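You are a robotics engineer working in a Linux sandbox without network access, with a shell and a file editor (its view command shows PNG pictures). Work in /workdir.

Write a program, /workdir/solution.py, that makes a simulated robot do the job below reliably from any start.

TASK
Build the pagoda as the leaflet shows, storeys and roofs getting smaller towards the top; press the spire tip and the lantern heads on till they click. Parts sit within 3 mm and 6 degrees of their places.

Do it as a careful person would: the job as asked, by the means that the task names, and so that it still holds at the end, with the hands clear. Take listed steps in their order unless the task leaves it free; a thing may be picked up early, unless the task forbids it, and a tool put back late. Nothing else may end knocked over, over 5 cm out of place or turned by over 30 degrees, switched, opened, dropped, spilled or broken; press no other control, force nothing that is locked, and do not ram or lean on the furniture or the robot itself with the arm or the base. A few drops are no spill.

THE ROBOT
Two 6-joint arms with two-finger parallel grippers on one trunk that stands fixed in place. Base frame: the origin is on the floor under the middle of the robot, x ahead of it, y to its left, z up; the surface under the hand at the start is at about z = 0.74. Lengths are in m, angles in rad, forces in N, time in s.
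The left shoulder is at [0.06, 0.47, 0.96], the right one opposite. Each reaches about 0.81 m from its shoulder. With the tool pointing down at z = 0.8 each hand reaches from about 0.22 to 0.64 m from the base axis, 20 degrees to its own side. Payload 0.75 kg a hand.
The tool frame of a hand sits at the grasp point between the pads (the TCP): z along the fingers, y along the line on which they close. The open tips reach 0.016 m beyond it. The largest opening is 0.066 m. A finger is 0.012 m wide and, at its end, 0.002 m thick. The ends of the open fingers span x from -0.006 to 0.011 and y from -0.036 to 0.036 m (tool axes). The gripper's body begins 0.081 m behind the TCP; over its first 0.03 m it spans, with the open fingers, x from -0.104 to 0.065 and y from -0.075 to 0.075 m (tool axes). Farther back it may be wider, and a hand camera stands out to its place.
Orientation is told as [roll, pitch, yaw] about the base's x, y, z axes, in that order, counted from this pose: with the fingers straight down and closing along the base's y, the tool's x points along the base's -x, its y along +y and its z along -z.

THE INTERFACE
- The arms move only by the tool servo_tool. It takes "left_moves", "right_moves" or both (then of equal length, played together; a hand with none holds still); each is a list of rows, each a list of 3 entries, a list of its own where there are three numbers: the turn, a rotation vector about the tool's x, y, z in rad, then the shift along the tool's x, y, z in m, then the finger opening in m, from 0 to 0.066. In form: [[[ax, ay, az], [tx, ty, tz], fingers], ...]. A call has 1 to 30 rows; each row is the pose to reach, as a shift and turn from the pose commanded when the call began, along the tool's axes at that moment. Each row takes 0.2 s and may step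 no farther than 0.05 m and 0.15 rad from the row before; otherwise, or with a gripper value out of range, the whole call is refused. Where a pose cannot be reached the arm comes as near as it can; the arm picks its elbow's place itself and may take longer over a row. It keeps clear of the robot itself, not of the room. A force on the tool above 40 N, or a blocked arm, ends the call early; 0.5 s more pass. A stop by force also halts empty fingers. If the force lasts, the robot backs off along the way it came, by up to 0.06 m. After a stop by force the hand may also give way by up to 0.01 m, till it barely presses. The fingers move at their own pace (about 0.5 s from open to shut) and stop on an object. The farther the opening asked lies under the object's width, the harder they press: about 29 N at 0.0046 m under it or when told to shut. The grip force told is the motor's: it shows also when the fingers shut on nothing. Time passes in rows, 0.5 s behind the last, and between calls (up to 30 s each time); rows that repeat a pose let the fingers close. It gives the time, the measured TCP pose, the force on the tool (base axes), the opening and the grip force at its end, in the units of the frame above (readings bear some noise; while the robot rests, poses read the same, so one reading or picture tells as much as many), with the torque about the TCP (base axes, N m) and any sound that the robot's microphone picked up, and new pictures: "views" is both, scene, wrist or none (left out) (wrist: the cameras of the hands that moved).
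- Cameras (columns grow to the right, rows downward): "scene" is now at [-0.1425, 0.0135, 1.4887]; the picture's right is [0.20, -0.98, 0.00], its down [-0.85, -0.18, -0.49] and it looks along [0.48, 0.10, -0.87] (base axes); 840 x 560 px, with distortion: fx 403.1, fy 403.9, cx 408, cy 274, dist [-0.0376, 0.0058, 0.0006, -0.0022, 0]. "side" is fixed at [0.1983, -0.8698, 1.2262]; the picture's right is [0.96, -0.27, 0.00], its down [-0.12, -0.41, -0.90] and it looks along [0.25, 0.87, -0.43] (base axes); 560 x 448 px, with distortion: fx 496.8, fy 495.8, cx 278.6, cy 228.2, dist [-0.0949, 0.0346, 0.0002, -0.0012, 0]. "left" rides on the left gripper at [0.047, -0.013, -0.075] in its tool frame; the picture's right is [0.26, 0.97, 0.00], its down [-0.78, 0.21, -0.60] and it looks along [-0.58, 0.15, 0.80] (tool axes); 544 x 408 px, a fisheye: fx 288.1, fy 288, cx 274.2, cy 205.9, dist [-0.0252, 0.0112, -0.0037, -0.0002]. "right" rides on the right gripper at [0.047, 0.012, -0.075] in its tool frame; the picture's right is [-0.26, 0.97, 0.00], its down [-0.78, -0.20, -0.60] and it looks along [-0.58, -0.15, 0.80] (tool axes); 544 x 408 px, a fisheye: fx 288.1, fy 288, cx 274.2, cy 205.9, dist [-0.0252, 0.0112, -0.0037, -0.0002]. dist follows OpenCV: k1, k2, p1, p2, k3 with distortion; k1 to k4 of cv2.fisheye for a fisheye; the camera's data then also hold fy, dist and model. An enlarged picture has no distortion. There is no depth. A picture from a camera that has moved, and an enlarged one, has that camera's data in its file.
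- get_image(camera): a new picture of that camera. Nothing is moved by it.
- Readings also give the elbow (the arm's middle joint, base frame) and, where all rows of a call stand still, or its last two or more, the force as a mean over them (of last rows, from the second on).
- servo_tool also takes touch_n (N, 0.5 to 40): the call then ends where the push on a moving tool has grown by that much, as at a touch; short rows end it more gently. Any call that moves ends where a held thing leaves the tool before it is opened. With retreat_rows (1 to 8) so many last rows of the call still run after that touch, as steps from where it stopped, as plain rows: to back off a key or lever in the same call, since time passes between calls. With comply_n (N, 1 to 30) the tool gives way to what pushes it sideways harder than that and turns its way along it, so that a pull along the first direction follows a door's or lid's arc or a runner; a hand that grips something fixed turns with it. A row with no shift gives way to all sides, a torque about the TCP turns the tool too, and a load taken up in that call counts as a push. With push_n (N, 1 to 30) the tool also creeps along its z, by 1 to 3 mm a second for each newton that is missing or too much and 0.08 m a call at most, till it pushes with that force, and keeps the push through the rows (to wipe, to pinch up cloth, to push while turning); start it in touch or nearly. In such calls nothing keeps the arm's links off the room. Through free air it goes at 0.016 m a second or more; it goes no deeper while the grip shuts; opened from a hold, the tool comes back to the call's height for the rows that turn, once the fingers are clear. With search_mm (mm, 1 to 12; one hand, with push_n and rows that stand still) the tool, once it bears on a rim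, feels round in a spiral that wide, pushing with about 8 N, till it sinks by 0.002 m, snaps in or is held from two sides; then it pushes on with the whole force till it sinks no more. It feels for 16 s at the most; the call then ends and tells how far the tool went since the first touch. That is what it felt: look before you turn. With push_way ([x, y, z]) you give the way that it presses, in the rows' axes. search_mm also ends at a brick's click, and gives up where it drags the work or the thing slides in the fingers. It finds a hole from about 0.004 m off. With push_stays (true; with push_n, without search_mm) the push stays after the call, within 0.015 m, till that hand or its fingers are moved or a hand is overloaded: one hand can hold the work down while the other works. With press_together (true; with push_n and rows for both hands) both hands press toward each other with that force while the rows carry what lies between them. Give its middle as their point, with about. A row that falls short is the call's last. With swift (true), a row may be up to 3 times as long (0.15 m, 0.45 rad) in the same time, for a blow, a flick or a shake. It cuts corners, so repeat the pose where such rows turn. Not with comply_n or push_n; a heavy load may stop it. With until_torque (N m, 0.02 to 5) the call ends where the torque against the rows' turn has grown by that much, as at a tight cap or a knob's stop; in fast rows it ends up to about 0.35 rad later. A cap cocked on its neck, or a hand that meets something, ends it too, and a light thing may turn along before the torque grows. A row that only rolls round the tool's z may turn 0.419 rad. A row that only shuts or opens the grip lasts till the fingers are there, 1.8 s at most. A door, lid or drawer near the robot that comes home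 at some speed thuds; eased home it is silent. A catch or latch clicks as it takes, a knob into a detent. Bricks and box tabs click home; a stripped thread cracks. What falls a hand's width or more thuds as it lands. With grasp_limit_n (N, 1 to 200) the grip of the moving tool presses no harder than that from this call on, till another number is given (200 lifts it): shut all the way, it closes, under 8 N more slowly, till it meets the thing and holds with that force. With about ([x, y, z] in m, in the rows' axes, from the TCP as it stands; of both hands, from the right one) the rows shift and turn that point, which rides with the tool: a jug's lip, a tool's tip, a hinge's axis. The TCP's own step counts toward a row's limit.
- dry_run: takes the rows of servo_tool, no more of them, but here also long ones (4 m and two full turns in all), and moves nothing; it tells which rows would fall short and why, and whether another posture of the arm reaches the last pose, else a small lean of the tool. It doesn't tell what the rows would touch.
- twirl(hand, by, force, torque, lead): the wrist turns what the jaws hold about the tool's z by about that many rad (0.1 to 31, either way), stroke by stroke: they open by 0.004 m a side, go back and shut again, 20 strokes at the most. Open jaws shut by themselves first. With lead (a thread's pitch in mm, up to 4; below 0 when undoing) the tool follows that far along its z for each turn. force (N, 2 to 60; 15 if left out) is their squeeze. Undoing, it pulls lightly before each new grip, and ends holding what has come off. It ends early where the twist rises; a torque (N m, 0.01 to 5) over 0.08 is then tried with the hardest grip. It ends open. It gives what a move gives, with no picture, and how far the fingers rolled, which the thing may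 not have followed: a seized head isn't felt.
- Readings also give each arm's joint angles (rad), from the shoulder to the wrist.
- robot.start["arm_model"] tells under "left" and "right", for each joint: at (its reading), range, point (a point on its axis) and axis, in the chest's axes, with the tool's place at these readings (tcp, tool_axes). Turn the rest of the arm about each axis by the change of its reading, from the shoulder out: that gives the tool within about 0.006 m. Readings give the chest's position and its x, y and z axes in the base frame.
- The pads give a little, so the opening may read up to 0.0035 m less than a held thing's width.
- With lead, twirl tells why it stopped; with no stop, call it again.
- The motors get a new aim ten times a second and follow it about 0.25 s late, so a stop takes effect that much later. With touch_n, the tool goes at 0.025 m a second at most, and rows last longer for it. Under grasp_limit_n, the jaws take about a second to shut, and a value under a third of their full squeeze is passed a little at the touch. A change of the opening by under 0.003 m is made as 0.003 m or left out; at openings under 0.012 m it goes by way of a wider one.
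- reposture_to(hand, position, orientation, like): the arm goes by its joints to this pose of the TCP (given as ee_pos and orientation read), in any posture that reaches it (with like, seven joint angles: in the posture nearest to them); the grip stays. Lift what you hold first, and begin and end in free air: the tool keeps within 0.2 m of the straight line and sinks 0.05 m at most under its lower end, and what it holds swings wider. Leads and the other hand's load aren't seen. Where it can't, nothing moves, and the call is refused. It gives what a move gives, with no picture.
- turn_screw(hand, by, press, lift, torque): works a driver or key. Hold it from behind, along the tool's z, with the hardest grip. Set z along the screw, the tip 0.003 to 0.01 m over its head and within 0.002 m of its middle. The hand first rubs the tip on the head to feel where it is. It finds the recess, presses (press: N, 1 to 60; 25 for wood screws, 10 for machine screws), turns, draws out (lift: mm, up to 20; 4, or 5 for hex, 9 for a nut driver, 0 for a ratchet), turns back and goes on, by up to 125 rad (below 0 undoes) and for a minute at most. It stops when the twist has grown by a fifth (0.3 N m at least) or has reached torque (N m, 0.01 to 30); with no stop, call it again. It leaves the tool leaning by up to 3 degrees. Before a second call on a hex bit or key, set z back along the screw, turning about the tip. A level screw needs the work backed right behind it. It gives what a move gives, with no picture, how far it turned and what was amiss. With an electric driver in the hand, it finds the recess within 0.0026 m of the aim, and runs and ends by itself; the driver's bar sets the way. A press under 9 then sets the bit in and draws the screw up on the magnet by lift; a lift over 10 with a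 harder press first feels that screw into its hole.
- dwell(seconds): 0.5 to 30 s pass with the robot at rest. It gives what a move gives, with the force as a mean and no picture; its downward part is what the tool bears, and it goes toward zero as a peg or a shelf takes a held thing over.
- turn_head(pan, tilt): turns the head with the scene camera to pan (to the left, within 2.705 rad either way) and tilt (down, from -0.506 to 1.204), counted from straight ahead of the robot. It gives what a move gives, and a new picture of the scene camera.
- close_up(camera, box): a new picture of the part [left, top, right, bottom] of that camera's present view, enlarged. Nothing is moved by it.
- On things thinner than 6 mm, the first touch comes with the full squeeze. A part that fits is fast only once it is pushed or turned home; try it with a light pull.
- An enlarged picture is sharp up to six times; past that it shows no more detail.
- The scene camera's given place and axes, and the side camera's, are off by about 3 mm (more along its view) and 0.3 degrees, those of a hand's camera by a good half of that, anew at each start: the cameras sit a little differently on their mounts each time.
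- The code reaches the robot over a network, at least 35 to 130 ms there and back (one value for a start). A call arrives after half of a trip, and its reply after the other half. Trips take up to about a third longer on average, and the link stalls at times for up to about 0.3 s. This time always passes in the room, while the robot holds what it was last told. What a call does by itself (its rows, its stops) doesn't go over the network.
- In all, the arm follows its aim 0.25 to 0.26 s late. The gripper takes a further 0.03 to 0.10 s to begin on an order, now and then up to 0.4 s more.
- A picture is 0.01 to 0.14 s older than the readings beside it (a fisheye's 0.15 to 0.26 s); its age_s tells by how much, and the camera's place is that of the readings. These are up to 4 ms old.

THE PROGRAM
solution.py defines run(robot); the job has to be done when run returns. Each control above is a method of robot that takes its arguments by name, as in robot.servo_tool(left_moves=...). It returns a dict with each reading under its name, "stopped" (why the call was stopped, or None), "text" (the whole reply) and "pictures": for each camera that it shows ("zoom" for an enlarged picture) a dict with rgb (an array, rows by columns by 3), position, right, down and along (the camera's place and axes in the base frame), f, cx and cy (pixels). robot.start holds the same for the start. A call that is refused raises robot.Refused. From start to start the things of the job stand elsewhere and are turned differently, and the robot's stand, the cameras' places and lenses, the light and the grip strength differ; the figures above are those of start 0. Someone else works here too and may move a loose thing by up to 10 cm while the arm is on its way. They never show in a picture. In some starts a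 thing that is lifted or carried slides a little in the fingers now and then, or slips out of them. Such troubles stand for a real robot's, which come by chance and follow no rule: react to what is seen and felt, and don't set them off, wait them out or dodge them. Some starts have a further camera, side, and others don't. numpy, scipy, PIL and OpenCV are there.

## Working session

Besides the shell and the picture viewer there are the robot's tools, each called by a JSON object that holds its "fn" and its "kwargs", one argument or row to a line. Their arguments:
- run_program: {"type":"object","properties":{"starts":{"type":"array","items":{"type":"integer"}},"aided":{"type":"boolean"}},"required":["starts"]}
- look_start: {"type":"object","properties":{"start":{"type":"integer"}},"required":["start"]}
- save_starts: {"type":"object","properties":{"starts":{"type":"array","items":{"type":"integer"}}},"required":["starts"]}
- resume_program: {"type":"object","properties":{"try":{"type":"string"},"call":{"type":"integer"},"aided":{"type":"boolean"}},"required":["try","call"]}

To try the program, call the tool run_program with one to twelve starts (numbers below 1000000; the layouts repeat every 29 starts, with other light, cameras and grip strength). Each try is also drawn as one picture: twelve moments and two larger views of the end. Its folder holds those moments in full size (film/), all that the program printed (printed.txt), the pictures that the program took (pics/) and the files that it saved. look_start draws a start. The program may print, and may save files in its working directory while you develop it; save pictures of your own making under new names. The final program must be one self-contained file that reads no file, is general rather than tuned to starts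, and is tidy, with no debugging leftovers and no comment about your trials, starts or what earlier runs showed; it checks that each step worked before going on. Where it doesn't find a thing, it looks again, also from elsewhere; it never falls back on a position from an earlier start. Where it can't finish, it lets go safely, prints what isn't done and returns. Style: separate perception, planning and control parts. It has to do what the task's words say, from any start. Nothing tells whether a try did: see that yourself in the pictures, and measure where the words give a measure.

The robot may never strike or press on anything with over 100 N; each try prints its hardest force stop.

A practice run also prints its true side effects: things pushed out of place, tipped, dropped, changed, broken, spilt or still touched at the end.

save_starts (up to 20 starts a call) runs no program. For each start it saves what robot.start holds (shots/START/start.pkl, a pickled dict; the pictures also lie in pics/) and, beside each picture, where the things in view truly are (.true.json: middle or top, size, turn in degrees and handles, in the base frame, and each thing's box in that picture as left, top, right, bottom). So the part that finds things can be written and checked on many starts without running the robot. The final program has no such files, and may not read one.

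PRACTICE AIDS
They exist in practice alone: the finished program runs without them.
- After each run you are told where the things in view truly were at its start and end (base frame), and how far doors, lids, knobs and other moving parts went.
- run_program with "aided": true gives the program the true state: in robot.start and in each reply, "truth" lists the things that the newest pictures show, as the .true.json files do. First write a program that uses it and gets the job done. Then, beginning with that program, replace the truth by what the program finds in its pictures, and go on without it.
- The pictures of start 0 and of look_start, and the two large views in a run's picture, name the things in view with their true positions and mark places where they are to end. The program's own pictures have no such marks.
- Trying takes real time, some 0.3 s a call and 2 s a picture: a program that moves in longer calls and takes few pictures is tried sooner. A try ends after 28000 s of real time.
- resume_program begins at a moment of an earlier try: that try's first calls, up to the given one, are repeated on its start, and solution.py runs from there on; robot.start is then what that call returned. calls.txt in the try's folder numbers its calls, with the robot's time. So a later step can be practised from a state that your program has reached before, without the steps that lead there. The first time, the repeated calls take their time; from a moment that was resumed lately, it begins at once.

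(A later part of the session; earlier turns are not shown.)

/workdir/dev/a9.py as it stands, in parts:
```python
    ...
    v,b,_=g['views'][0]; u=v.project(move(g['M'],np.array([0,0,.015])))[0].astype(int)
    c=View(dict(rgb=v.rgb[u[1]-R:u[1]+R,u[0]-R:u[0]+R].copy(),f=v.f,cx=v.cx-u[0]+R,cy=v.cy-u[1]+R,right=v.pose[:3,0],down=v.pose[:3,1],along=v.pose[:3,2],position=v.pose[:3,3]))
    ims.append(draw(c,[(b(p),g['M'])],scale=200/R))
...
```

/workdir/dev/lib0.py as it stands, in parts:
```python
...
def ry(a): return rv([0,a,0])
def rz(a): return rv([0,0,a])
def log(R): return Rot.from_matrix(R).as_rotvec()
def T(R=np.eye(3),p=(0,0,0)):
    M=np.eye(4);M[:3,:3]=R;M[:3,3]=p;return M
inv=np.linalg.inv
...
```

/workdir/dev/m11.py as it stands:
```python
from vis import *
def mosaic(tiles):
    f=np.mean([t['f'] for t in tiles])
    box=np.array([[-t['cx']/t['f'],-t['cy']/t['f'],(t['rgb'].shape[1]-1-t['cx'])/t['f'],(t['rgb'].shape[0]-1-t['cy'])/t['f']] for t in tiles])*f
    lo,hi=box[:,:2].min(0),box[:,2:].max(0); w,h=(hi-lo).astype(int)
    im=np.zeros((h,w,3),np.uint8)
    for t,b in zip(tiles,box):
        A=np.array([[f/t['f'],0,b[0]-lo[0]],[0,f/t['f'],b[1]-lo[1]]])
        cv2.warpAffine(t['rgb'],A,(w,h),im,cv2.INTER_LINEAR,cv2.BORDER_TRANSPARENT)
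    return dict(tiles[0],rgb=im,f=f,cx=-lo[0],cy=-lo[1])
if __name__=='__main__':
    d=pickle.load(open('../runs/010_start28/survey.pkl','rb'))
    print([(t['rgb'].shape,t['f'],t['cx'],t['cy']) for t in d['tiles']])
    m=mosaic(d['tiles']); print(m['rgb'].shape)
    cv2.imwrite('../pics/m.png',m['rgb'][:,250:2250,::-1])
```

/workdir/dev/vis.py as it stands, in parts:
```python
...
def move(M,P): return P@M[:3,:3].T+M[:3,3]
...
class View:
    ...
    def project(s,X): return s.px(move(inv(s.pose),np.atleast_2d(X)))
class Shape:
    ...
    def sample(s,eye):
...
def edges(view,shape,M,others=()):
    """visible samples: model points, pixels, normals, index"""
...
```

```bash
mkdir -p /workdir/src && cd /workdir/src && cat > s0_geometry.py <<'E'
"""Builds the model pagoda with two arms, guided by the head camera and the hand cameras.

The file has six parts: geometry, models of the kit and the robot, perception, planning, control, the job.
Lengths are in metres, except in the models, which are drawn in millimetres.
"""
import itertools
from dataclasses import dataclass, field

import cv2
import numpy as np
from scipy.spatial import ConvexHull
from scipy.spatial.transform import Rotation

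# ======================================================================================================
# Geometry
# ======================================================================================================

MM = 1e-3
DEG = np.pi / 180
UP = np.array([0.0, 0.0, 1.0])
SIDES = ("left", "right")
SHOULDER = {"left": np.array([0.06, 0.47, 0.96]), "right": np.array([0.06, -0.47, 0.96])}
UPPER_ARM, FOREARM, HAND, CRANK = 0.30594, 0.3, 0.1997, 0.1974
JOINT_LOW = np.array([-3.05, -1.815, 0.035, -3.05, -1.83, -3.05])
JOINT_HIGH = np.array([3.05, 1.222, 3.107, 3.05, 2.2, 3.05])
TOOL_DOWN = np.diag([-1.0, 1.0, -1.0, 1.0])
norm = np.linalg.norm


def shift(x=0.0, y=0.0, z=0.0):
    pose = np.eye(4)
    pose[:3, 3] = x, y, z
    return pose


def spin(axis, angle):
    """Rotation about axis 0, 1 or 2; an array of angles gives an array of poses."""
    pose = np.zeros(np.shape(angle) + (4, 4)) + np.eye(4)
    i, j = (axis + 1) % 3, (axis + 2) % 3
    pose[..., i, i] = pose[..., j, j] = np.cos(angle)
    pose[..., j, i], pose[..., i, j] = np.sin(angle), -np.sin(angle)
    return pose


def invert(pose):
    return np.linalg.inv(pose)


def apply(pose, points):
    return points @ np.swapaxes(pose[..., :3, :3], -1, -2) + pose[..., None, :3, 3]


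def spot(pose, point):
    return pose[..., :3, :3] @ point + pose[..., :3, 3]


def twist(step):
    """The pose for a shift and a rotation vector."""
    pose = shift(*step[:3])
    pose[:3, :3] = cv2.Rodrigues(np.array(step[3:], float))[0]
    return pose


def untwist(pose):
    return np.r_[pose[:3, 3], Rotation.from_matrix(pose[:3, :3]).as_rotvec()]


def adjoint(pose):
    """Carries small steps from the axes of a pose to the axes it is given in."""
    carry = np.zeros((6, 6))
    carry[:3, :3] = carry[3:, 3:] = pose[:3, :3]
    carry[:3, 3:] = np.cross(pose[:3, 3], pose[:3, :3], axisb=0, axisc=0)
    return carry


def spread(x, y, z, roll, pitch, yaw):
    """Covariance of a pose from standard deviations in millimetres and degrees."""
    return np.diag(np.r_[np.array([x, y, z]) * MM, np.array([roll, pitch, yaw]) * DEG] ** 2)


def links(side, q):
    """The frames behind the six joints, and the tool's."""
    waist = shift(*SHOULDER[side]) @ spin(2, q[..., 0])
    upper = waist @ spin(1, q[..., 1] + CRANK)
    elbow = upper @ shift(z=UPPER_ARM) @ spin(1, q[..., 2] - CRANK)
    roll = elbow @ spin(2, q[..., 3])
    pitch = roll @ shift(z=FOREARM) @ spin(1, q[..., 4])
    wrist = pitch @ spin(2, q[..., 5])
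    return waist, upper, elbow, roll, pitch, wrist, wrist @ shift(z=HAND)


def forward(side, q):
    return links(side, q)[-1]


def inverse(side, tool):
    """Joint angles for tool poses, with elbow up and wrist bent forwards; the arm stretches if it must."""
    wrist = tool[..., :3, 3] - HAND * tool[..., :3, 2] - SHOULDER[side]
    cosine = ((wrist ** 2).sum(-1) - UPPER_ARM ** 2 - FOREARM ** 2) / (2 * UPPER_ARM * FOREARM)
    bend = np.arccos(np.clip(cosine, -1, 1))
    waist = np.arctan2(wrist[..., 1], wrist[..., 0])
    lean = (np.arctan2(norm(wrist[..., :2], axis=-1), wrist[..., 2])
            - np.arctan2(FOREARM * np.sin(bend), UPPER_ARM + FOREARM * np.cos(bend)))
    rest = spin(1, -lean - bend) @ spin(2, -waist) @ tool
    return np.stack([waist, lean - CRANK, bend + CRANK, np.arctan2(rest[..., 1, 2], rest[..., 0, 2]),
                     np.arccos(np.clip(rest[..., 2, 2], -1, 1)),
                     np.arctan2(rest[..., 2, 1], -rest[..., 2, 0])], -1)


def arm_jacobian(side, q, point=None):
    """Motion of a point on the tool (the TCP if none is given) per joint, in the base's axes."""
    *frames, tool = links(side, q)
    axes = np.array([frame[:3, k] for frame, k in zip(frames, (2, 1, 1, 2, 1, 2))])
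    levers = (tool[:3, 3] if point is None else point) - np.array([frame[:3, 3] for frame in frames])
    return np.hstack([np.cross(axes, levers), axes]).T


E
cat > s1_models.py <<'E'
# ======================================================================================================
# Models of the kit and the robot (drawn in millimetres)
# ======================================================================================================

def rectangle(width, depth, z, y=0.0, x=0.0):
    return np.array([[x + a * width / 2, y + b * depth / 2, z] for a, b in ((-1, -1), (1, -1), (1, 1), (-1, 1))])


class Shape:
    """A rigid thing: samples of its edges, cones that give outlines, and convex solids that fill it."""

    def __init__(self):
        self.points, self.tangents, self.corners = np.zeros((3, 0, 3))
        self.cones, self.solids = [], []

    def _add(self, points, tangents):
        self.points = np.vstack([self.points, points * MM])
        self.tangents = np.vstack([self.tangents, np.broadcast_to(tangents, points.shape)])

    def line(self, a, b, count=None):
        a, b = np.array(a, float), np.array(b, float)
        count = count or int(np.clip(1.3 * np.sqrt(norm(b - a)), 2, 24))
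        share = 0.05 + 0.9 * (np.arange(count)[:, None] + 0.5) / count
        self._add(a + share * (b - a), (b - a) / norm(b - a))

    def loop(self, corners):
        for a, b in zip(corners, np.roll(corners, -1, 0)):
            self.line(a, b)

    def circle(self, radius, z, x=0.0, y=0.0):
        angle = np.linspace(0, 2 * np.pi, int(10 + 2 * radius), endpoint=False)
        cos, sin = np.cos(angle), np.sin(angle)
        self._add(np.c_[x + radius * cos, y + radius * sin, z + 0 * cos], np.c_[-sin, cos, 0 * cos])

    def solid(self, *corners):
        corners = np.vstack(corners) * MM
        self.solids.append(np.unique(ConvexHull(corners).equations.round(7), axis=0))
        self.corners = np.vstack([self.corners, corners])
        return self

    def block(self, low, high):
        self.loop(low)
        self.loop(high)
        for a, b in zip(low, high):
            self.line(a, b)
        return self.solid(low, high)

    def lathe(self, *profile, rims=None):
        """A turned body from (radius, height) pairs; rims lists the pairs that are sharp edges."""
        angle = np.arange(16) * np.pi / 8
        for index, (radius, z) in enumerate(profile):
            if rims is None or index in rims:
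                self.circle(radius, z)
        for low, high in zip(profile, profile[1:]):
            self.cones.append(np.r_[low, high] * MM)
            self.solid(*[np.c_[0.99 * r * np.cos(angle), 0.99 * r * np.sin(angle), z + 0 * angle]
                         for r, z in (low, high)])
        return self

    def peg(self, z, y=0.0):
        low, neck, top = (rectangle(w, w, z + h, y) for w, h in ((23.7, 0), (23.7, 7.5), (21.3, 10)))
        self.block(low, neck).loop(top)
        return self.solid(neck, top)

    @property
    def centre(self):
        return (self.corners.min(0) + self.corners.max(0)) / 2

    @property
    def radius(self):
        return norm(self.corners - self.centre, axis=1).max()

    def outline(self, eye):
        """Edge samples and their directions, with the outlines of round faces as seen from the eye."""
        points, tangents = [self.points], [self.tangents]
        for r0, z0, r1, z1 in self.cones:
            cosine = (r0 + (r1 - r0) / (z1 - z0) * (eye[2] - z0)) / (norm(eye[:2]) + 1e-9)
            count = int(2 + (z1 - z0) / 0.004)
            share = (np.arange(count)[:, None] + 0.5) / count
            for sign in (-1, 1) if abs(cosine) < 1 else ():
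                angle = np.arctan2(eye[1], eye[0]) + sign * np.arccos(cosine)
                a, b = (np.array([r * np.cos(angle), r * np.sin(angle), z]) for r, z in ((r0, z0), (r1, z1)))
                points.append(a + share * (b - a))
                tangents.append(np.tile((b - a) / norm(b - a), (count, 1)))
        return np.vstack(points), np.vstack(tangents)

    def hides(self, eye, points, grow=-0.1 * MM):
        """Which points lie behind this shape, seen from the eye."""
        hidden = np.zeros(len(points), bool)
        for planes in self.solids:
            near = planes[:, :3] @ eye + planes[:, 3] - grow
            far = points @ planes[:, :3].T + planes[:, 3] - grow
            crossing = near / (near - far + 1e-12)
            enter = np.where(near > 0, np.where(far > 0, 2, crossing), 0).max(1)
            leave = np.where((near <= 0) & (far > 0), crossing, 1).min(1)
            hidden |= enter < leave
        return hidden

    def distance(self, points):
        """A lower bound on the distance of points from this shape; below zero inside it."""
        return np.min([(points @ planes[:, :3].T + planes[:, 3]).max(-1) for planes in self.solids], 0)


def base_shape():
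    shape = Shape().block(rectangle(166, 176, 4), rectangle(166, 176, 14))
    shape.solid(rectangle(170, 180, 0), rectangle(170, 180, 4)).loop(rectangle(170, 180, 4))
    shape.block(rectangle(84, 84, 14, 25), rectangle(84, 84, 30, 25)).peg(30, 25)
    shape.loop(rectangle(32.8, 24.8, 14, -30.5))
    for x in (-62, 62):
        shape.circle(6.2, 14, x, -68)
    return shape


def stairs_shape():
    shape = Shape()
    shape.loop(rectangle(32, 24, 0))
    for sign in (-1, 1):
        top = np.array([[16, -12, 21], [16, 12, 31], [12, 12, 31], [12, -12, 21]]) * [sign, 1, 1]
        shape.solid(top, top * [1, 1, 0]).loop(top)
        for corner in top[:2]:
            shape.line(corner, corner * [1, 1, 0])
    for step in range(4):
        y, z = 6 * step - 12, 14 + 4 * step
        shape.line([-12, y, z], [12, y, z])
        shape.line([-12, y + 6, z], [12, y + 6, z])
        shape.solid(*[rectangle(24, 12 - y, height, (12 + y) / 2) for height in (0, z)])
    return shape


def storey_shape(width):
    shape = Shape().block(rectangle(width, width, 0), rectangle(width, width, 24))
    for z in (0, 24):
        shape.loop(rectangle(24.7, 24.7, z))
    for quarter in spin(2, np.arange(4) * np.pi / 2):
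        for a, b in ((0.19, 0.43), (-0.19, -0.43)):
            window = [[x * width, -width / 2, z] for x, z in ((a, 3.3), (b, 3.3), (b, 19.3), (a, 19.3))]
            for corner, following in zip(window, np.roll(window, -1, 0)):
                shape.line(spot(quarter, corner), spot(quarter, following), 3)
    return shape


def roof_shape(width, top):
    shape, along = Shape(), np.linspace(-1, 1, 11)
    eave = np.c_[along * width / 2, np.full(11, -width / 2), 12 + 4.2 * abs(along) ** 3]
    for edge in apply(spin(2, np.arange(4) * np.pi / 2), eave):
        for a, b in zip(edge, edge[1:]):
            shape.line(a, b, 2)
    shape.solid(rectangle(width - 1, width - 1, 11.5), rectangle(23, 23, 21.5))
    shape.solid(rectangle(23.7, 23.7, 0), rectangle(23.7, 23.7, 11.5))
    if top:
        shape.lathe((11.9, 22), (11.9, 38)).circle(4.3, 38)
        return shape
    return shape.peg(22)


def with_circles(shape, *circles):
    for radius, z in circles:
        shape.circle(radius, z)
    return shape


def tray_shape(length, width):
    shape = Shape().solid(rectangle(length, width, 0), rectangle(length, width, 6))
    for inset, z in ((0, 0), (0, 11), (8, 11), (8, 6)):
        shape.loop(rectangle(length - inset, width - inset, z))
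    for sign in (-1, 1):
        shape.solid(*[rectangle(length, 4, z, y=sign * (width / 2 - 2)) for z in (6, 11)])
        shape.solid(*[rectangle(4, width, z, x=sign * (length / 2 - 2)) for z in (6, 11)])
    return shape


def finger_point(sign, opening, x, z, outward=0.0):
    return [x, sign * (opening / MM / 2 - 0.16 + 0.096 * (16 - z) + outward), z]


def hand_shape(opening):
    """The gripper in the tool's axes. Only the fingers have edges: they calibrate the hand camera."""
    shape = Shape()
    for sign in (-1, 1):
        toe, heel, back, front, toe_out, heel_out, back_out, front_out, eye, eye_back, eye_front = (
            finger_point(sign, opening, *where) for where in (
                (9.1, 15.5), (-0.8, 15.5), (-24, -50), (20, -40), (9.1, 15.5, 1.6), (-0.8, 15.5, 1.6),
                (-24, -50, 22), (20, -40, 20.7), (2.55, -3.6), (-15.8, -55), (13.1, -42)))
        for a, b in ((toe, heel), (heel, back), (toe, front), (toe_out, front_out), (eye, eye_back),
                     (eye, eye_front)):
            shape.line(a, b)
        shape.solid(toe, heel, back, front, toe_out, heel_out, back_out, front_out)
        shape.solid(*[finger_point(sign, opening, x, z, outward) for outward in (0, 22) for x, z in (
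            (20, -41), (29, -50), (30, -58), (22, -82), (-18, -82), (-26, -55))])
    shape.solid(rectangle(60, 150, -82), rectangle(70, 150, -115))
    shape.solid(rectangle(50, 46, -83, x=-80), rectangle(90, 46, -150, x=-60))
    return shape.solid(rectangle(60, 50, -115), rectangle(60, 50, -220))


def hand_probes(opening):
    """Balls (x, y, z, radius) that cover the gripper, with a safety margin that grows away from the tips."""
    balls = []
    for sign, z in itertools.product((-1, 1), (15.5, 11, 6, 0, -8, -18, -30, -42, -55, -70)):
        rise = 15.5 - max(z, -50)
        for x in np.linspace(-0.8 - 0.355 * rise, 9.1 + 0.2 * rise + 7 * (z < -45), 3):
            balls += [finger_point(sign, opening, x, z, outward) + [0.05 * rise]
                      for outward in (0, min(1.6 + 0.35 * rise, 22))]
    balls += [[x, y, -98, 22] for x in (-17, 17) for y in (-60, -30, 0, 30, 60)]
    balls += [[53, y, -83, 19] for y in (-10, 10)] + [[-80, 0, -108, 36], [-55, 0, -128, 32]]
    balls += [[0, 0, z, 42] for z in (-135, -170, -205)]
    return np.array(balls) * MM


def grips(heights, depth, quarter=0):
    """Tool poses on a part: all leans about the closing line, camera to either side, at several heights."""
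    return np.array([spin(2, quarter * np.pi / 2) @ shift(z=height * MM) @ spin(1, lean * DEG) @ TOOL_DOWN
                     @ shift(-3.6 * MM, 0, (depth - 15.5) * MM)
                     for height in heights for lean in range(-165, 181, 15)])


def resting(shape, *attitudes):
    """Poses in which the shape lies on the plane z = 0, with its centre over the origin."""
    return [shift(*-spot(pose, shape.centre)[:2], -apply(pose, shape.corners)[:, 2].min()) @ pose
            for pose in attitudes]


@dataclass(eq=False)
class Kind:
    """A type of thing. Its first `usual` rests are those it is normally found in."""
    shape: Shape
    colours: tuple
    folds: int = 1
    width: float = 0.0
    grips: np.ndarray = None
    attitudes: tuple = (np.eye(4),)
    usual: int = 1
    rests: list = field(init=False)
    turns: np.ndarray = field(init=False)

    def __post_init__(self):
        self.rests = resting(self.shape, *self.attitudes)
        self.turns = spin(2, np.arange(self.folds) * 2 * np.pi / self.folds)


ROUND = 24
UPRIGHT, LYING, UPSIDE_DOWN = spin(1, np.array([0, 90, 180]) * DEG)
KINDS = {
    "base": Kind(base_shape(), ("grass", "stone")),
    "roof tray": Kind(tray_shape(340, 270), ("tray",), 2),
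    "parts tray": Kind(tray_shape(320, 260), ("tray",), 2),
    "holder": Kind(with_circles(Shape().lathe((11.5, 0), (11.5, 10)), (6.7, 10)), ("tray",), ROUND),
    "spire holder": Kind(with_circles(Shape().lathe((10, 0), (10, 14)), (4.9, 14)), ("tray",), ROUND),
    "stairs": Kind(stairs_shape(), ("stone",), 1, 0.032,
                   np.vstack([grips((19, 21), 3.5, 1), grips((19, 21), 3.5, 3)])),
    "post": Kind(Shape().lathe((5.6, 0), (5.6, 28)).lathe((3.3, 28), (3.3, 34.7), (2.35, 36.4), rims=(0, 2)),
                 ("stone",), ROUND, 0.0112, np.vstack([grips((22,), 5), grips((21,), 2.5)]), (UPRIGHT, LYING)),
    "head": Kind(with_circles(Shape().lathe((10.1, 0), (10.1, 11.9), rims=(0,)), (10.35, 5), (10.35, 9.1))
                 .lathe((12, 11.9), (2.85, 18.8), (1.87, 22.7)), ("stone", "gold"), ROUND, 0.024,
                 grips((8, 10, 12), 5), (UPRIGHT, spin(1, 81 * DEG), spin(1, 133 * DEG))),
    "spire": Kind(Shape().lathe((2.8, 0), (3.95, 1.8), (3.95, 60.2), (2.8, 62), rims=(0, 3)), ("gold",), ROUND,
                  0.0079, np.vstack([grips((28, 50), 6), grips((36,), 2.5)]), (UPRIGHT, LYING)),
    "ring": Kind(with_circles(Shape().lathe((11.3, 0), (11.3, 12)), (4.33, 0), (4.33, 12), (11.3, 5), (11.3, 7)),
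                 ("gold",), ROUND, 0.0226, grips((6.3, 8, 9.5), 3.5), (UPRIGHT, LYING)),
    "tip": Kind(with_circles(Shape().lathe((9, 0), (9, 15), (4, 20), (0.6, 27), rims=(0, 1)), (4.1, 0)),
                ("gold",), ROUND, 0.018, grips((8.5,), 4), (LYING, UPRIGHT), 2),
}
for level in range(5):
    KINDS[f"storey {level + 1}"] = Kind(storey_shape(56 - 5 * level), ("red",), 4, (56 - 5 * level) * MM,
                                        grips((13,), 6), (UPRIGHT, LYING, UPSIDE_DOWN))
    KINDS[f"roof {level + 1}"] = Kind(roof_shape(112 - 10 * level, level == 4), ("slate",), 4, 0.0237,
                                      grips((31.5,), 6) if level == 4 else grips((27.5, 29, 30.5), 3.5))


E
cat > s2_perception.py <<'E'
# ======================================================================================================
# Perception
# ======================================================================================================

TABLE = 0.74
# Hues as (log red/green, log green/blue) against the base's stone platform, with their tolerances.
HUES = {"stone": (0, -0.01, 0.07, 0.06), "grass": (-0.11, 0.29, 0.07, 0.09), "tray": (0.04, 0.10, 0.06, 0.05),
        "slate": (-0.04, -0.10, 0.08, 0.09), "red": (0.95, 0.36, 0.3, 0.25), "gold": (0.18, 0.8, 0.17, 0.3)}


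def given_pose(picture):
    u, _, v = np.linalg.svd(np.stack([picture["right"], picture["down"], picture["along"]], 1))
    pose = shift(*picture["position"])
    pose[:3, :3] = u @ v
    return pose


def mosaic(tiles):
    """Joins enlarged pictures of one camera into one picture."""
    f = np.mean([tile["f"] for tile in tiles])
    starts = np.array([[-tile["cx"], -tile["cy"]] for tile in tiles]) * [[f / tile["f"]] for tile in tiles]
    ends = starts + [np.array(tile["rgb"].shape[1::-1]) * f / tile["f"] for tile in tiles]
    origin, size = starts.min(0), tuple(int(n) for n in ends.max(0) - starts.min(0))
    total, weight = np.zeros(size[::-1] + (3,), np.float32), np.zeros(size[::-1], np.float32)
    for tile, start in zip(tiles, starts):
        warp = np.c_[np.eye(2) * f / tile["f"], start - origin]
        fade = np.outer(*[np.minimum(np.arange(n), np.arange(n)[::-1]) for n in tile["rgb"].shape[:2]])
        total += cv2.warpAffine((tile["rgb"] * fade[..., None]).astype(np.float32), warp, size)
        weight += cv2.warpAffine(fade.astype(np.float32), warp, size)
    return dict(tiles[0], rgb=total / (weight[..., None] + 1e-3), f=f, fy=f, cx=-origin[0], cy=-origin[1])


def lookup(image, pixels):
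    pixels = pixels.astype(np.float32)
    return cv2.remap(image, pixels[..., 0], pixels[..., 1], cv2.INTER_LINEAR, borderMode=cv2.BORDER_REPLICATE)


class View:
    """A picture with its lens. All poses that meet a view are given in its camera's axes."""

    def __init__(self, camera, picture):
        self.camera, self.rgb = camera, picture["rgb"].astype(np.float32)
        self.focal = np.array([picture["f"], picture.get("fy", picture["f"])])
        self.middle = np.array([picture["cx"], picture["cy"]])
        self.dist, self.fisheye = picture.get("dist"), picture.get("model") == "fisheye"
        self.size = np.array(self.rgb.shape[1::-1])
        self.image = cv2.GaussianBlur(np.sqrt(self.rgb + 10), (0, 0), 0.7)
        self._grain = {}

    def pixels(self, points):
        flat, depth, k = points[..., :2], np.maximum(points[..., 2:], 1e-4), self.dist
        if self.fisheye:
            off = norm(flat, axis=-1, keepdims=True) + 1e-12
            angle = np.arctan2(off, depth)
            flat = flat / off * angle * np.polyval([k[3], k[2], k[1], k[0], 1], angle ** 2)
        else:
            flat = flat / depth
            if k is not None:
                r2, skew = (flat ** 2).sum(-1, keepdims=True), np.array([k[3], k[2]])
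                flat = flat * (np.polyval([k[4], k[1], k[0], 1], r2) + 2 * (flat @ skew)[..., None]) + r2 * skew
        return self.middle + self.focal * flat

    def shows(self, points, border=5):
        pixels = self.pixels(points)
        return ((pixels > border) & (pixels < self.size - border)).all(-1) & (
            points[..., 2] > 0.55 * norm(points, axis=-1))

    def grain(self, blur):
        """Edge direction as a doubled angle, scaled by how distinct the edge is, and blurred."""
        level = int(np.clip(round(np.log2(blur + 1e-9)), 0, 4))
        if not self._grain:
            gx, gy = cv2.Sobel(self.image, -1, 1, 0) / 8, cv2.Sobel(self.image, -1, 0, 1) / 8
            xx, yy, xy = ((a * b) @ np.ones(3, np.float32) for a, b in ((gx, gx), (gy, gy), (gx, gy)))
            self._grain[0] = np.dstack([xx - yy, 2 * xy]) / (xx + yy + 0.15 ** 2)[..., None]
        if level not in self._grain:
            self._grain[level] = cv2.GaussianBlur(self._grain[0], (0, 0), 0.7 * 2 ** level)
        return self._grain[level]

    def hues(self):
        return -np.diff(np.log(cv2.GaussianBlur(self.rgb, (0, 0), 1.0) + 4), axis=2)


class Outline:
    """The visible edge samples of a shape at a pose: their pixels, normals, and motion per step of the pose."""

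    def __init__(self, view, shape, pose, screens):
        eye = invert(pose)[:3, 3]
        points, tangents = shape.outline(eye)
        keep = ~shape.hides(eye, points)
        self.total = keep.sum()
        keep &= view.shows(apply(pose, points))
        for other, other_pose in screens:
            there = invert(other_pose) @ pose
            keep[keep] = ~other.hides(spot(there, eye), apply(there, points[keep]), 0.6 * MM)
        seen = apply(pose, points)
        keep &= norm(np.cross(seen, tangents @ pose[:3, :3].T), axis=1) > 0.15 * norm(seen, axis=1)
        self.points, seen = points[keep], seen[keep]
        self.pixels = view.pixels(seen)
        slide = np.stack([view.pixels(seen + pose[:3, k] * 1e-5) - self.pixels for k in range(3)], -1) / 1e-5
        self.motion = np.concatenate([slide, np.cross(self.points[:, None], slide)], -1)
        along = np.einsum("nij,nj->ni", slide, tangents[keep])
        self.normals = along[:, ::-1] * [-1, 1] / norm(along, axis=1, keepdims=True)
        self.scale = view.focal[0] / norm(seen, axis=1)

    def __len__(self):
        return len(self.points)

    def support(self, view, pixels, blur):
        """How well edges of the picture run through these places of the samples, from -1 to 1."""
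        x, y = self.normals.T
        return (lookup(view.grain(blur), pixels) * np.c_[x * x - y * y, 2 * x * y].astype(np.float32)).sum(-1)

    def nearby_edges(self, view, reach):
        """Offsets along the normals and strengths of the four strongest edges near each sample."""
        steps = np.arange(-reach - 1.5, reach + 1.6, 0.5)
        across = self.pixels[:, None] + steps[:, None] * self.normals[:, None]
        sideways = self.normals[:, None, ::-1] * [-1, 1]
        profile = sum(lookup(view.image, across + k * sideways) for k in (-2, -1, 0, 1, 2)) / 5
        slope = norm(profile[:, 4:] - profile[:, :-4], axis=2) / 2
        before, here, after = slope[:, :-2], slope[:, 1:-1], slope[:, 2:]
        strength = np.where((here > before) & (here >= after), here, 0)
        offset = steps[3:-3] + 0.25 * (before - after) / np.minimum(before - 2 * here + after, -1e-6)
        best = np.argsort(-strength, 1)[:, :4]
        return np.take_along_axis(offset, best, 1), np.take_along_axis(strength, best, 1)


@dataclass
class Match:
    pose: np.ndarray
    information: np.ndarray
    support: float
    visible: float
    count: int
    surprise: float


def guesses(view, shape, pose, cov, screens, keep, count=1500):
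    """The most promising poses near a pose, each with its support and its accuracy in pixels."""
    outline = Outline(view, shape, pose, screens)
    if len(outline) < 10:
        return []
    draws = np.random.default_rng(0).standard_normal((count, 6)) * np.linspace(0, 1, count)[:, None] ** 0.15
    steps = 1.3 * draws @ np.linalg.cholesky(cov + 1e-14 * np.eye(6)).T
    moved = (steps @ outline.motion.reshape(-1, 6).T).reshape(count, -1, 2)
    across = (moved * outline.normals).sum(-1)
    blur = max(1.0, 0.13 * across.std())
    scores = outline.support(view, outline.pixels + moved, blur).mean(1) - 0.002 * (draws ** 2).sum(1)
    found = []
    while len(found) < keep and scores.max() > -1:
        best = scores.argmax()
        found.append((scores[best], pose @ twist(steps[best]), blur))
        scores[((across - across[best]) ** 2).mean(1) < (2 * blur) ** 2] = -1
    return found


def refine(view, shape, pose, prior, cov, screens, blur):
    """Pulls the shape's edges onto those of the picture, from coarse to fine."""
    stiffness = np.linalg.inv(cov + 1e-14 * np.eye(6))
    for width in (2 * blur + 1, 1.2 * blur + 0.5, 0.6 * blur + 0.5, 0.2 * blur + 0.7, 0.7):
        outline = Outline(view, shape, pose, screens)
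        if len(outline) < 10:
            return None
        width = np.maximum(width, 0.1 * MM * outline.scale)
        offset, strength = outline.nearby_edges(view, np.ceil(2.5 * width.max()))
        slope = np.einsum("ni,nij->nj", outline.normals, outline.motion)
        error, step = untwist(invert(prior) @ pose), np.zeros(6)
        for _ in range(4):
            miss = offset - (slope @ step)[:, None]
            belief = strength ** 2 / (strength ** 2 + 0.06) * np.exp(-(miss / width[:, None]) ** 2 / 2)
            weight = belief / (belief.sum(1, keepdims=True) + 0.15) / (2 * width[:, None]) ** 2
            information = slope.T @ (slope * weight.sum(1, keepdims=True))
            step += np.linalg.solve(information + stiffness,
                                    slope.T @ (weight * miss).sum(1) - stiffness @ (error + step))
        pose = pose @ twist(step)
    support = outline.support(view, (outline.pixels + outline.motion @ step)[None], 1).mean()
    return Match(pose, information, support, len(outline) / outline.total, len(outline),
                 (error + step) @ stiffness @ (error + step))


def best_match(view, shape, prior, cov, screens, tries=4):
    matches = [refine(view, shape, pose, prior, cov, screens, blur)
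               for _, pose, blur in guesses(view, shape, prior, cov, screens, tries)]
    return max(filter(None, matches), key=lambda match: match.support - 0.004 * match.surprise, default=None)


class Belief:
    """A Kalman filter over a tree of poses: arms, cameras and things, each given relative to its parent.

    The six states of an arm are the errors of its joint readings; all other nodes have a small step as state.
    """

    def __init__(self):
        self.parent, self.local, self.slot = {}, {}, {}
        self.readings, self.offsets = {}, {}
        self.cov = np.zeros((0, 0))

    def put(self, name, parent, local, cov):
        """Sets a node anew, independent of all others."""
        if name not in self.slot:
            self.slot[name] = slice(len(self.cov), len(self.cov) + 6)
            self.cov = np.pad(self.cov, (0, 6))
        self.parent[name], self.local[name], slot = parent, local, self.slot[name]
        self.cov[slot], self.cov[:, slot] = 0, 0
        self.cov[slot, slot] = cov

    def read_joints(self, side, q):
        self.readings[side] = q
        self.local[f"{side} arm"] = forward(side, q + self.offsets.setdefault(side, np.zeros(6)))

    def pose(self, name):
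        return np.eye(4) if name is None else self.pose(self.parent[name]) @ self.local[name]

    def _jacobian(self, name):
        if name is None:
            return np.zeros((6, len(self.cov)))
        jacobian = adjoint(invert(self.local[name])) @ self._jacobian(self.parent[name])
        jacobian[:, self.slot[name]] = np.eye(6)
        if name.endswith(" arm"):
            side = name.split()[0]
            jacobian[:, self.slot[name]] = np.kron(np.eye(2), self.local[name][:3, :3].T) @ arm_jacobian(
                side, self.readings[side] + self.offsets[side])
        return jacobian

    def relative(self, origin, name):
        """The pose of one node in the axes of another, and how it depends on the states."""
        pose = invert(self.pose(origin)) @ self.pose(name)
        return pose, self._jacobian(name) - adjoint(invert(pose)) @ self._jacobian(origin)

    def uncertainty(self, origin, name):
        jacobian = self.relative(origin, name)[1]
        return jacobian @ self.cov @ jacobian.T

    def loosen(self, name, cov):
        self.cov[self.slot[name], self.slot[name]] += cov

    def fade(self, name, share, cov):
        """Lets a node return towards the identity, and its covariance towards cov."""
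        self.local[name] = twist(share * untwist(self.local[name]))
        self.cov[self.slot[name]] *= share
        self.cov[:, self.slot[name]] *= share
        self.loosen(name, (1 - share ** 2) * cov)

    def attach(self, name, parent):
        """Hands a node over to another parent without moving it."""
        self.local[name], jacobian = self.relative(parent, name)
        self.parent[name] = parent
        self.cov[self.slot[name]] = jacobian @ self.cov
        self.cov[:, self.slot[name]] = self.cov @ jacobian.T

    def absorb(self, jacobian, prior_cov, step, information):
        """Takes in a look at one relative pose, which moved it by step and added that information."""
        gain = self.cov @ jacobian.T @ np.linalg.inv(prior_cov)
        learnt = prior_cov - np.linalg.inv(np.linalg.inv(prior_cov) + information)
        self.cov -= gain @ learnt @ gain.T
        self.cov = (self.cov + self.cov.T) / 2
        change = gain @ step
        for name, slot in self.slot.items():
            if name.endswith(" arm"):
                side = name.split()[0]
                self.offsets[side] += change[slot]
                self.read_joints(side, self.readings[side])
            else:
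                self.local[name] = self.local[name] @ twist(change[slot])

    def constrain(self, origin, name, pose, cov):
        """Takes in that a node is at this pose relative to another, within cov."""
        now, jacobian = self.relative(origin, name)
        prior_cov = jacobian @ self.cov @ jacobian.T + 1e-12 * np.eye(6)
        step = prior_cov @ np.linalg.solve(prior_cov + cov, untwist(invert(now) @ pose))
        self.absorb(jacobian, prior_cov, step, np.linalg.inv(cov))


def likeness(hues, colours):
    """For each pixel, how much it looks like one of these materials."""
    return np.max([np.exp(-(((hues - HUES[name][:2]) / HUES[name][2:]) ** 2).sum(-1) / 2) for name in colours], 0)


E
cat s0_geometry.py s1_models.py s2_perception.py > /tmp/t.py && cd /tmp && python -c "
from t import *
q=np.array([.3,.2,1.8,.4,.9,-1.]); print(inverse('left',forward('left',q)))
for k,v in KINDS.items(): print(k,len(v.shape.points),len(v.shape.solids),v.shape.centre.round(4),round(v.shape.radius,4))
"
```

```text
[ 0.3  0.2  1.8  0.4  0.9 -1. ]
base 472 5 [0.   0.   0.02] 0.1254
roof tray 352 5 [0.     0.     0.0055] 0.2172
parts tray 340 5 [0.     0.     0.0055] 0.2062
holder 89 1 [0.    0.    0.005] 0.0124
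spire holder 79 1 [0.    0.    0.007] 0.0121
stairs 130 6 [0.     0.     0.0155] 0.0253
post 72 3 [0.     0.     0.0182] 0.019
head 152 3 [0.     0.     0.0114] 0.0151
spire 30 3 [0.    0.    0.031] 0.0311
ring 164 1 [0.    0.    0.006] 0.0127
tip 74 3 [0.     0.     0.0135] 0.0162
storey 1 240 1 [0.    0.    0.012] 0.0414
roof 1 160 4 [0.    0.    0.016] 0.0786
storey 2 240 1 [0.    0.    0.012] 0.038
roof 2 160 4 [0.    0.    0.016] 0.0716
storey 3 232 1 [0.    0.    0.012] 0.0347
roof 3 160 4 [0.    0.    0.016] 0.0645
storey 4 232 1 [0.    0.    0.012] 0.0314
roof 4 160 4 [0.    0.    0.016] 0.0575
storey 5 224 1 [0.    0.    0.012] 0.0281
roof 5 164 3 [0.    0.    0.019] 0.0508
```

```bash
cd /workdir/dev && cat > a11.py <<'E'
from shapes import *
from m11 import mosaic
from scipy.optimize import least_squares
np.set_printoptions(precision=3,suppress=True,linewidth=170)
cal=pickle.load(open('a9.pkl','rb')); ims=[]
for s,(pose,tr) in cal.items():
    d=pickle.load(open(f'../runs/010_start{s}/survey.pkl','rb')); v=View(d['scene']); v.pose=pose
    L=np.log(v.rgb+4.); t=tr['pagoda base']; u=v.project(move(T(rz(np.radians(t['yaw'])),t['centre']),np.array([.028,.025,.01])))[0].astype(int)
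    D=L-L[u[1],u[0]]
    m=((D[...,1]-D[...,2]<.04)&(D[...,1]>-.3)&(abs(D[...,0]-D[...,1])<.1)).astype(np.uint8)
    m=cv2.morphologyEx(m,cv2.MORPH_CLOSE,np.ones((3,3)));m=cv2.morphologyEx(m,cv2.MORPH_OPEN,np.ones((5,5)))
    n,lab,st,_=cv2.connectedComponentsWithStats(m); u=v.project([.8,t['centre'][1]+.02,.85])[0].astype(int)
    k=np.bincount(lab[u[1]-15:u[1]+15,u[0]-15:u[0]+15].ravel())[1:].argmax()+1
    c=cv2.convexHull(cv2.findNonZero((lab==k).astype(np.uint8))); q=cv2.approxPolyDP(c,8,True)[:,0]
    im=v.rgb[40:330,250:600].copy(); cv2.polylines(im,[q-[250,40]],True,(0,255,255)); ims.append(im)
    if len(q)!=4: continue
    q=q[np.argsort(q[:,1])]; q=np.vstack([q[:2][np.argsort(q[:2,0])],q[2:][np.argsort(q[2:,0])]])
    def P(x): return move(T(rz(x[2])@ry(x[3]),[x[0],x[1],.742]),np.array([[0,x[4]/2,x[5]],[0,-x[4]/2,x[5]],[0,x[4]/2,0],[0,-x[4]/2,0]]))
    o=least_squares(lambda x:(v.project(P(x))-q).ravel(),[.65,.2,0,.4,.4,.27]); print(s,o.x,o.x[:2]-t['centre'][:2],np.abs(o.fun).max().round(1))
cv2.imwrite('../pics/m.png',np.vstack([np.hstack(ims[:5]),np.hstack(ims[5:])])[:,:,::-1])
E
python a11.py
```

```text
5 [0.681 0.154 0.127 0.512 0.42  0.298] [0.227 0.044] 0.2
8 [0.619 0.292 0.002 0.491 0.418 0.298] [0.239 0.027] 0.3
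26 [0.674 0.182 0.025 0.504 0.419 0.298] [0.214 0.012] 0.5
28 [0.711 0.087 0.025 0.529 0.419 0.302] [0.212 0.027] 0.0
```

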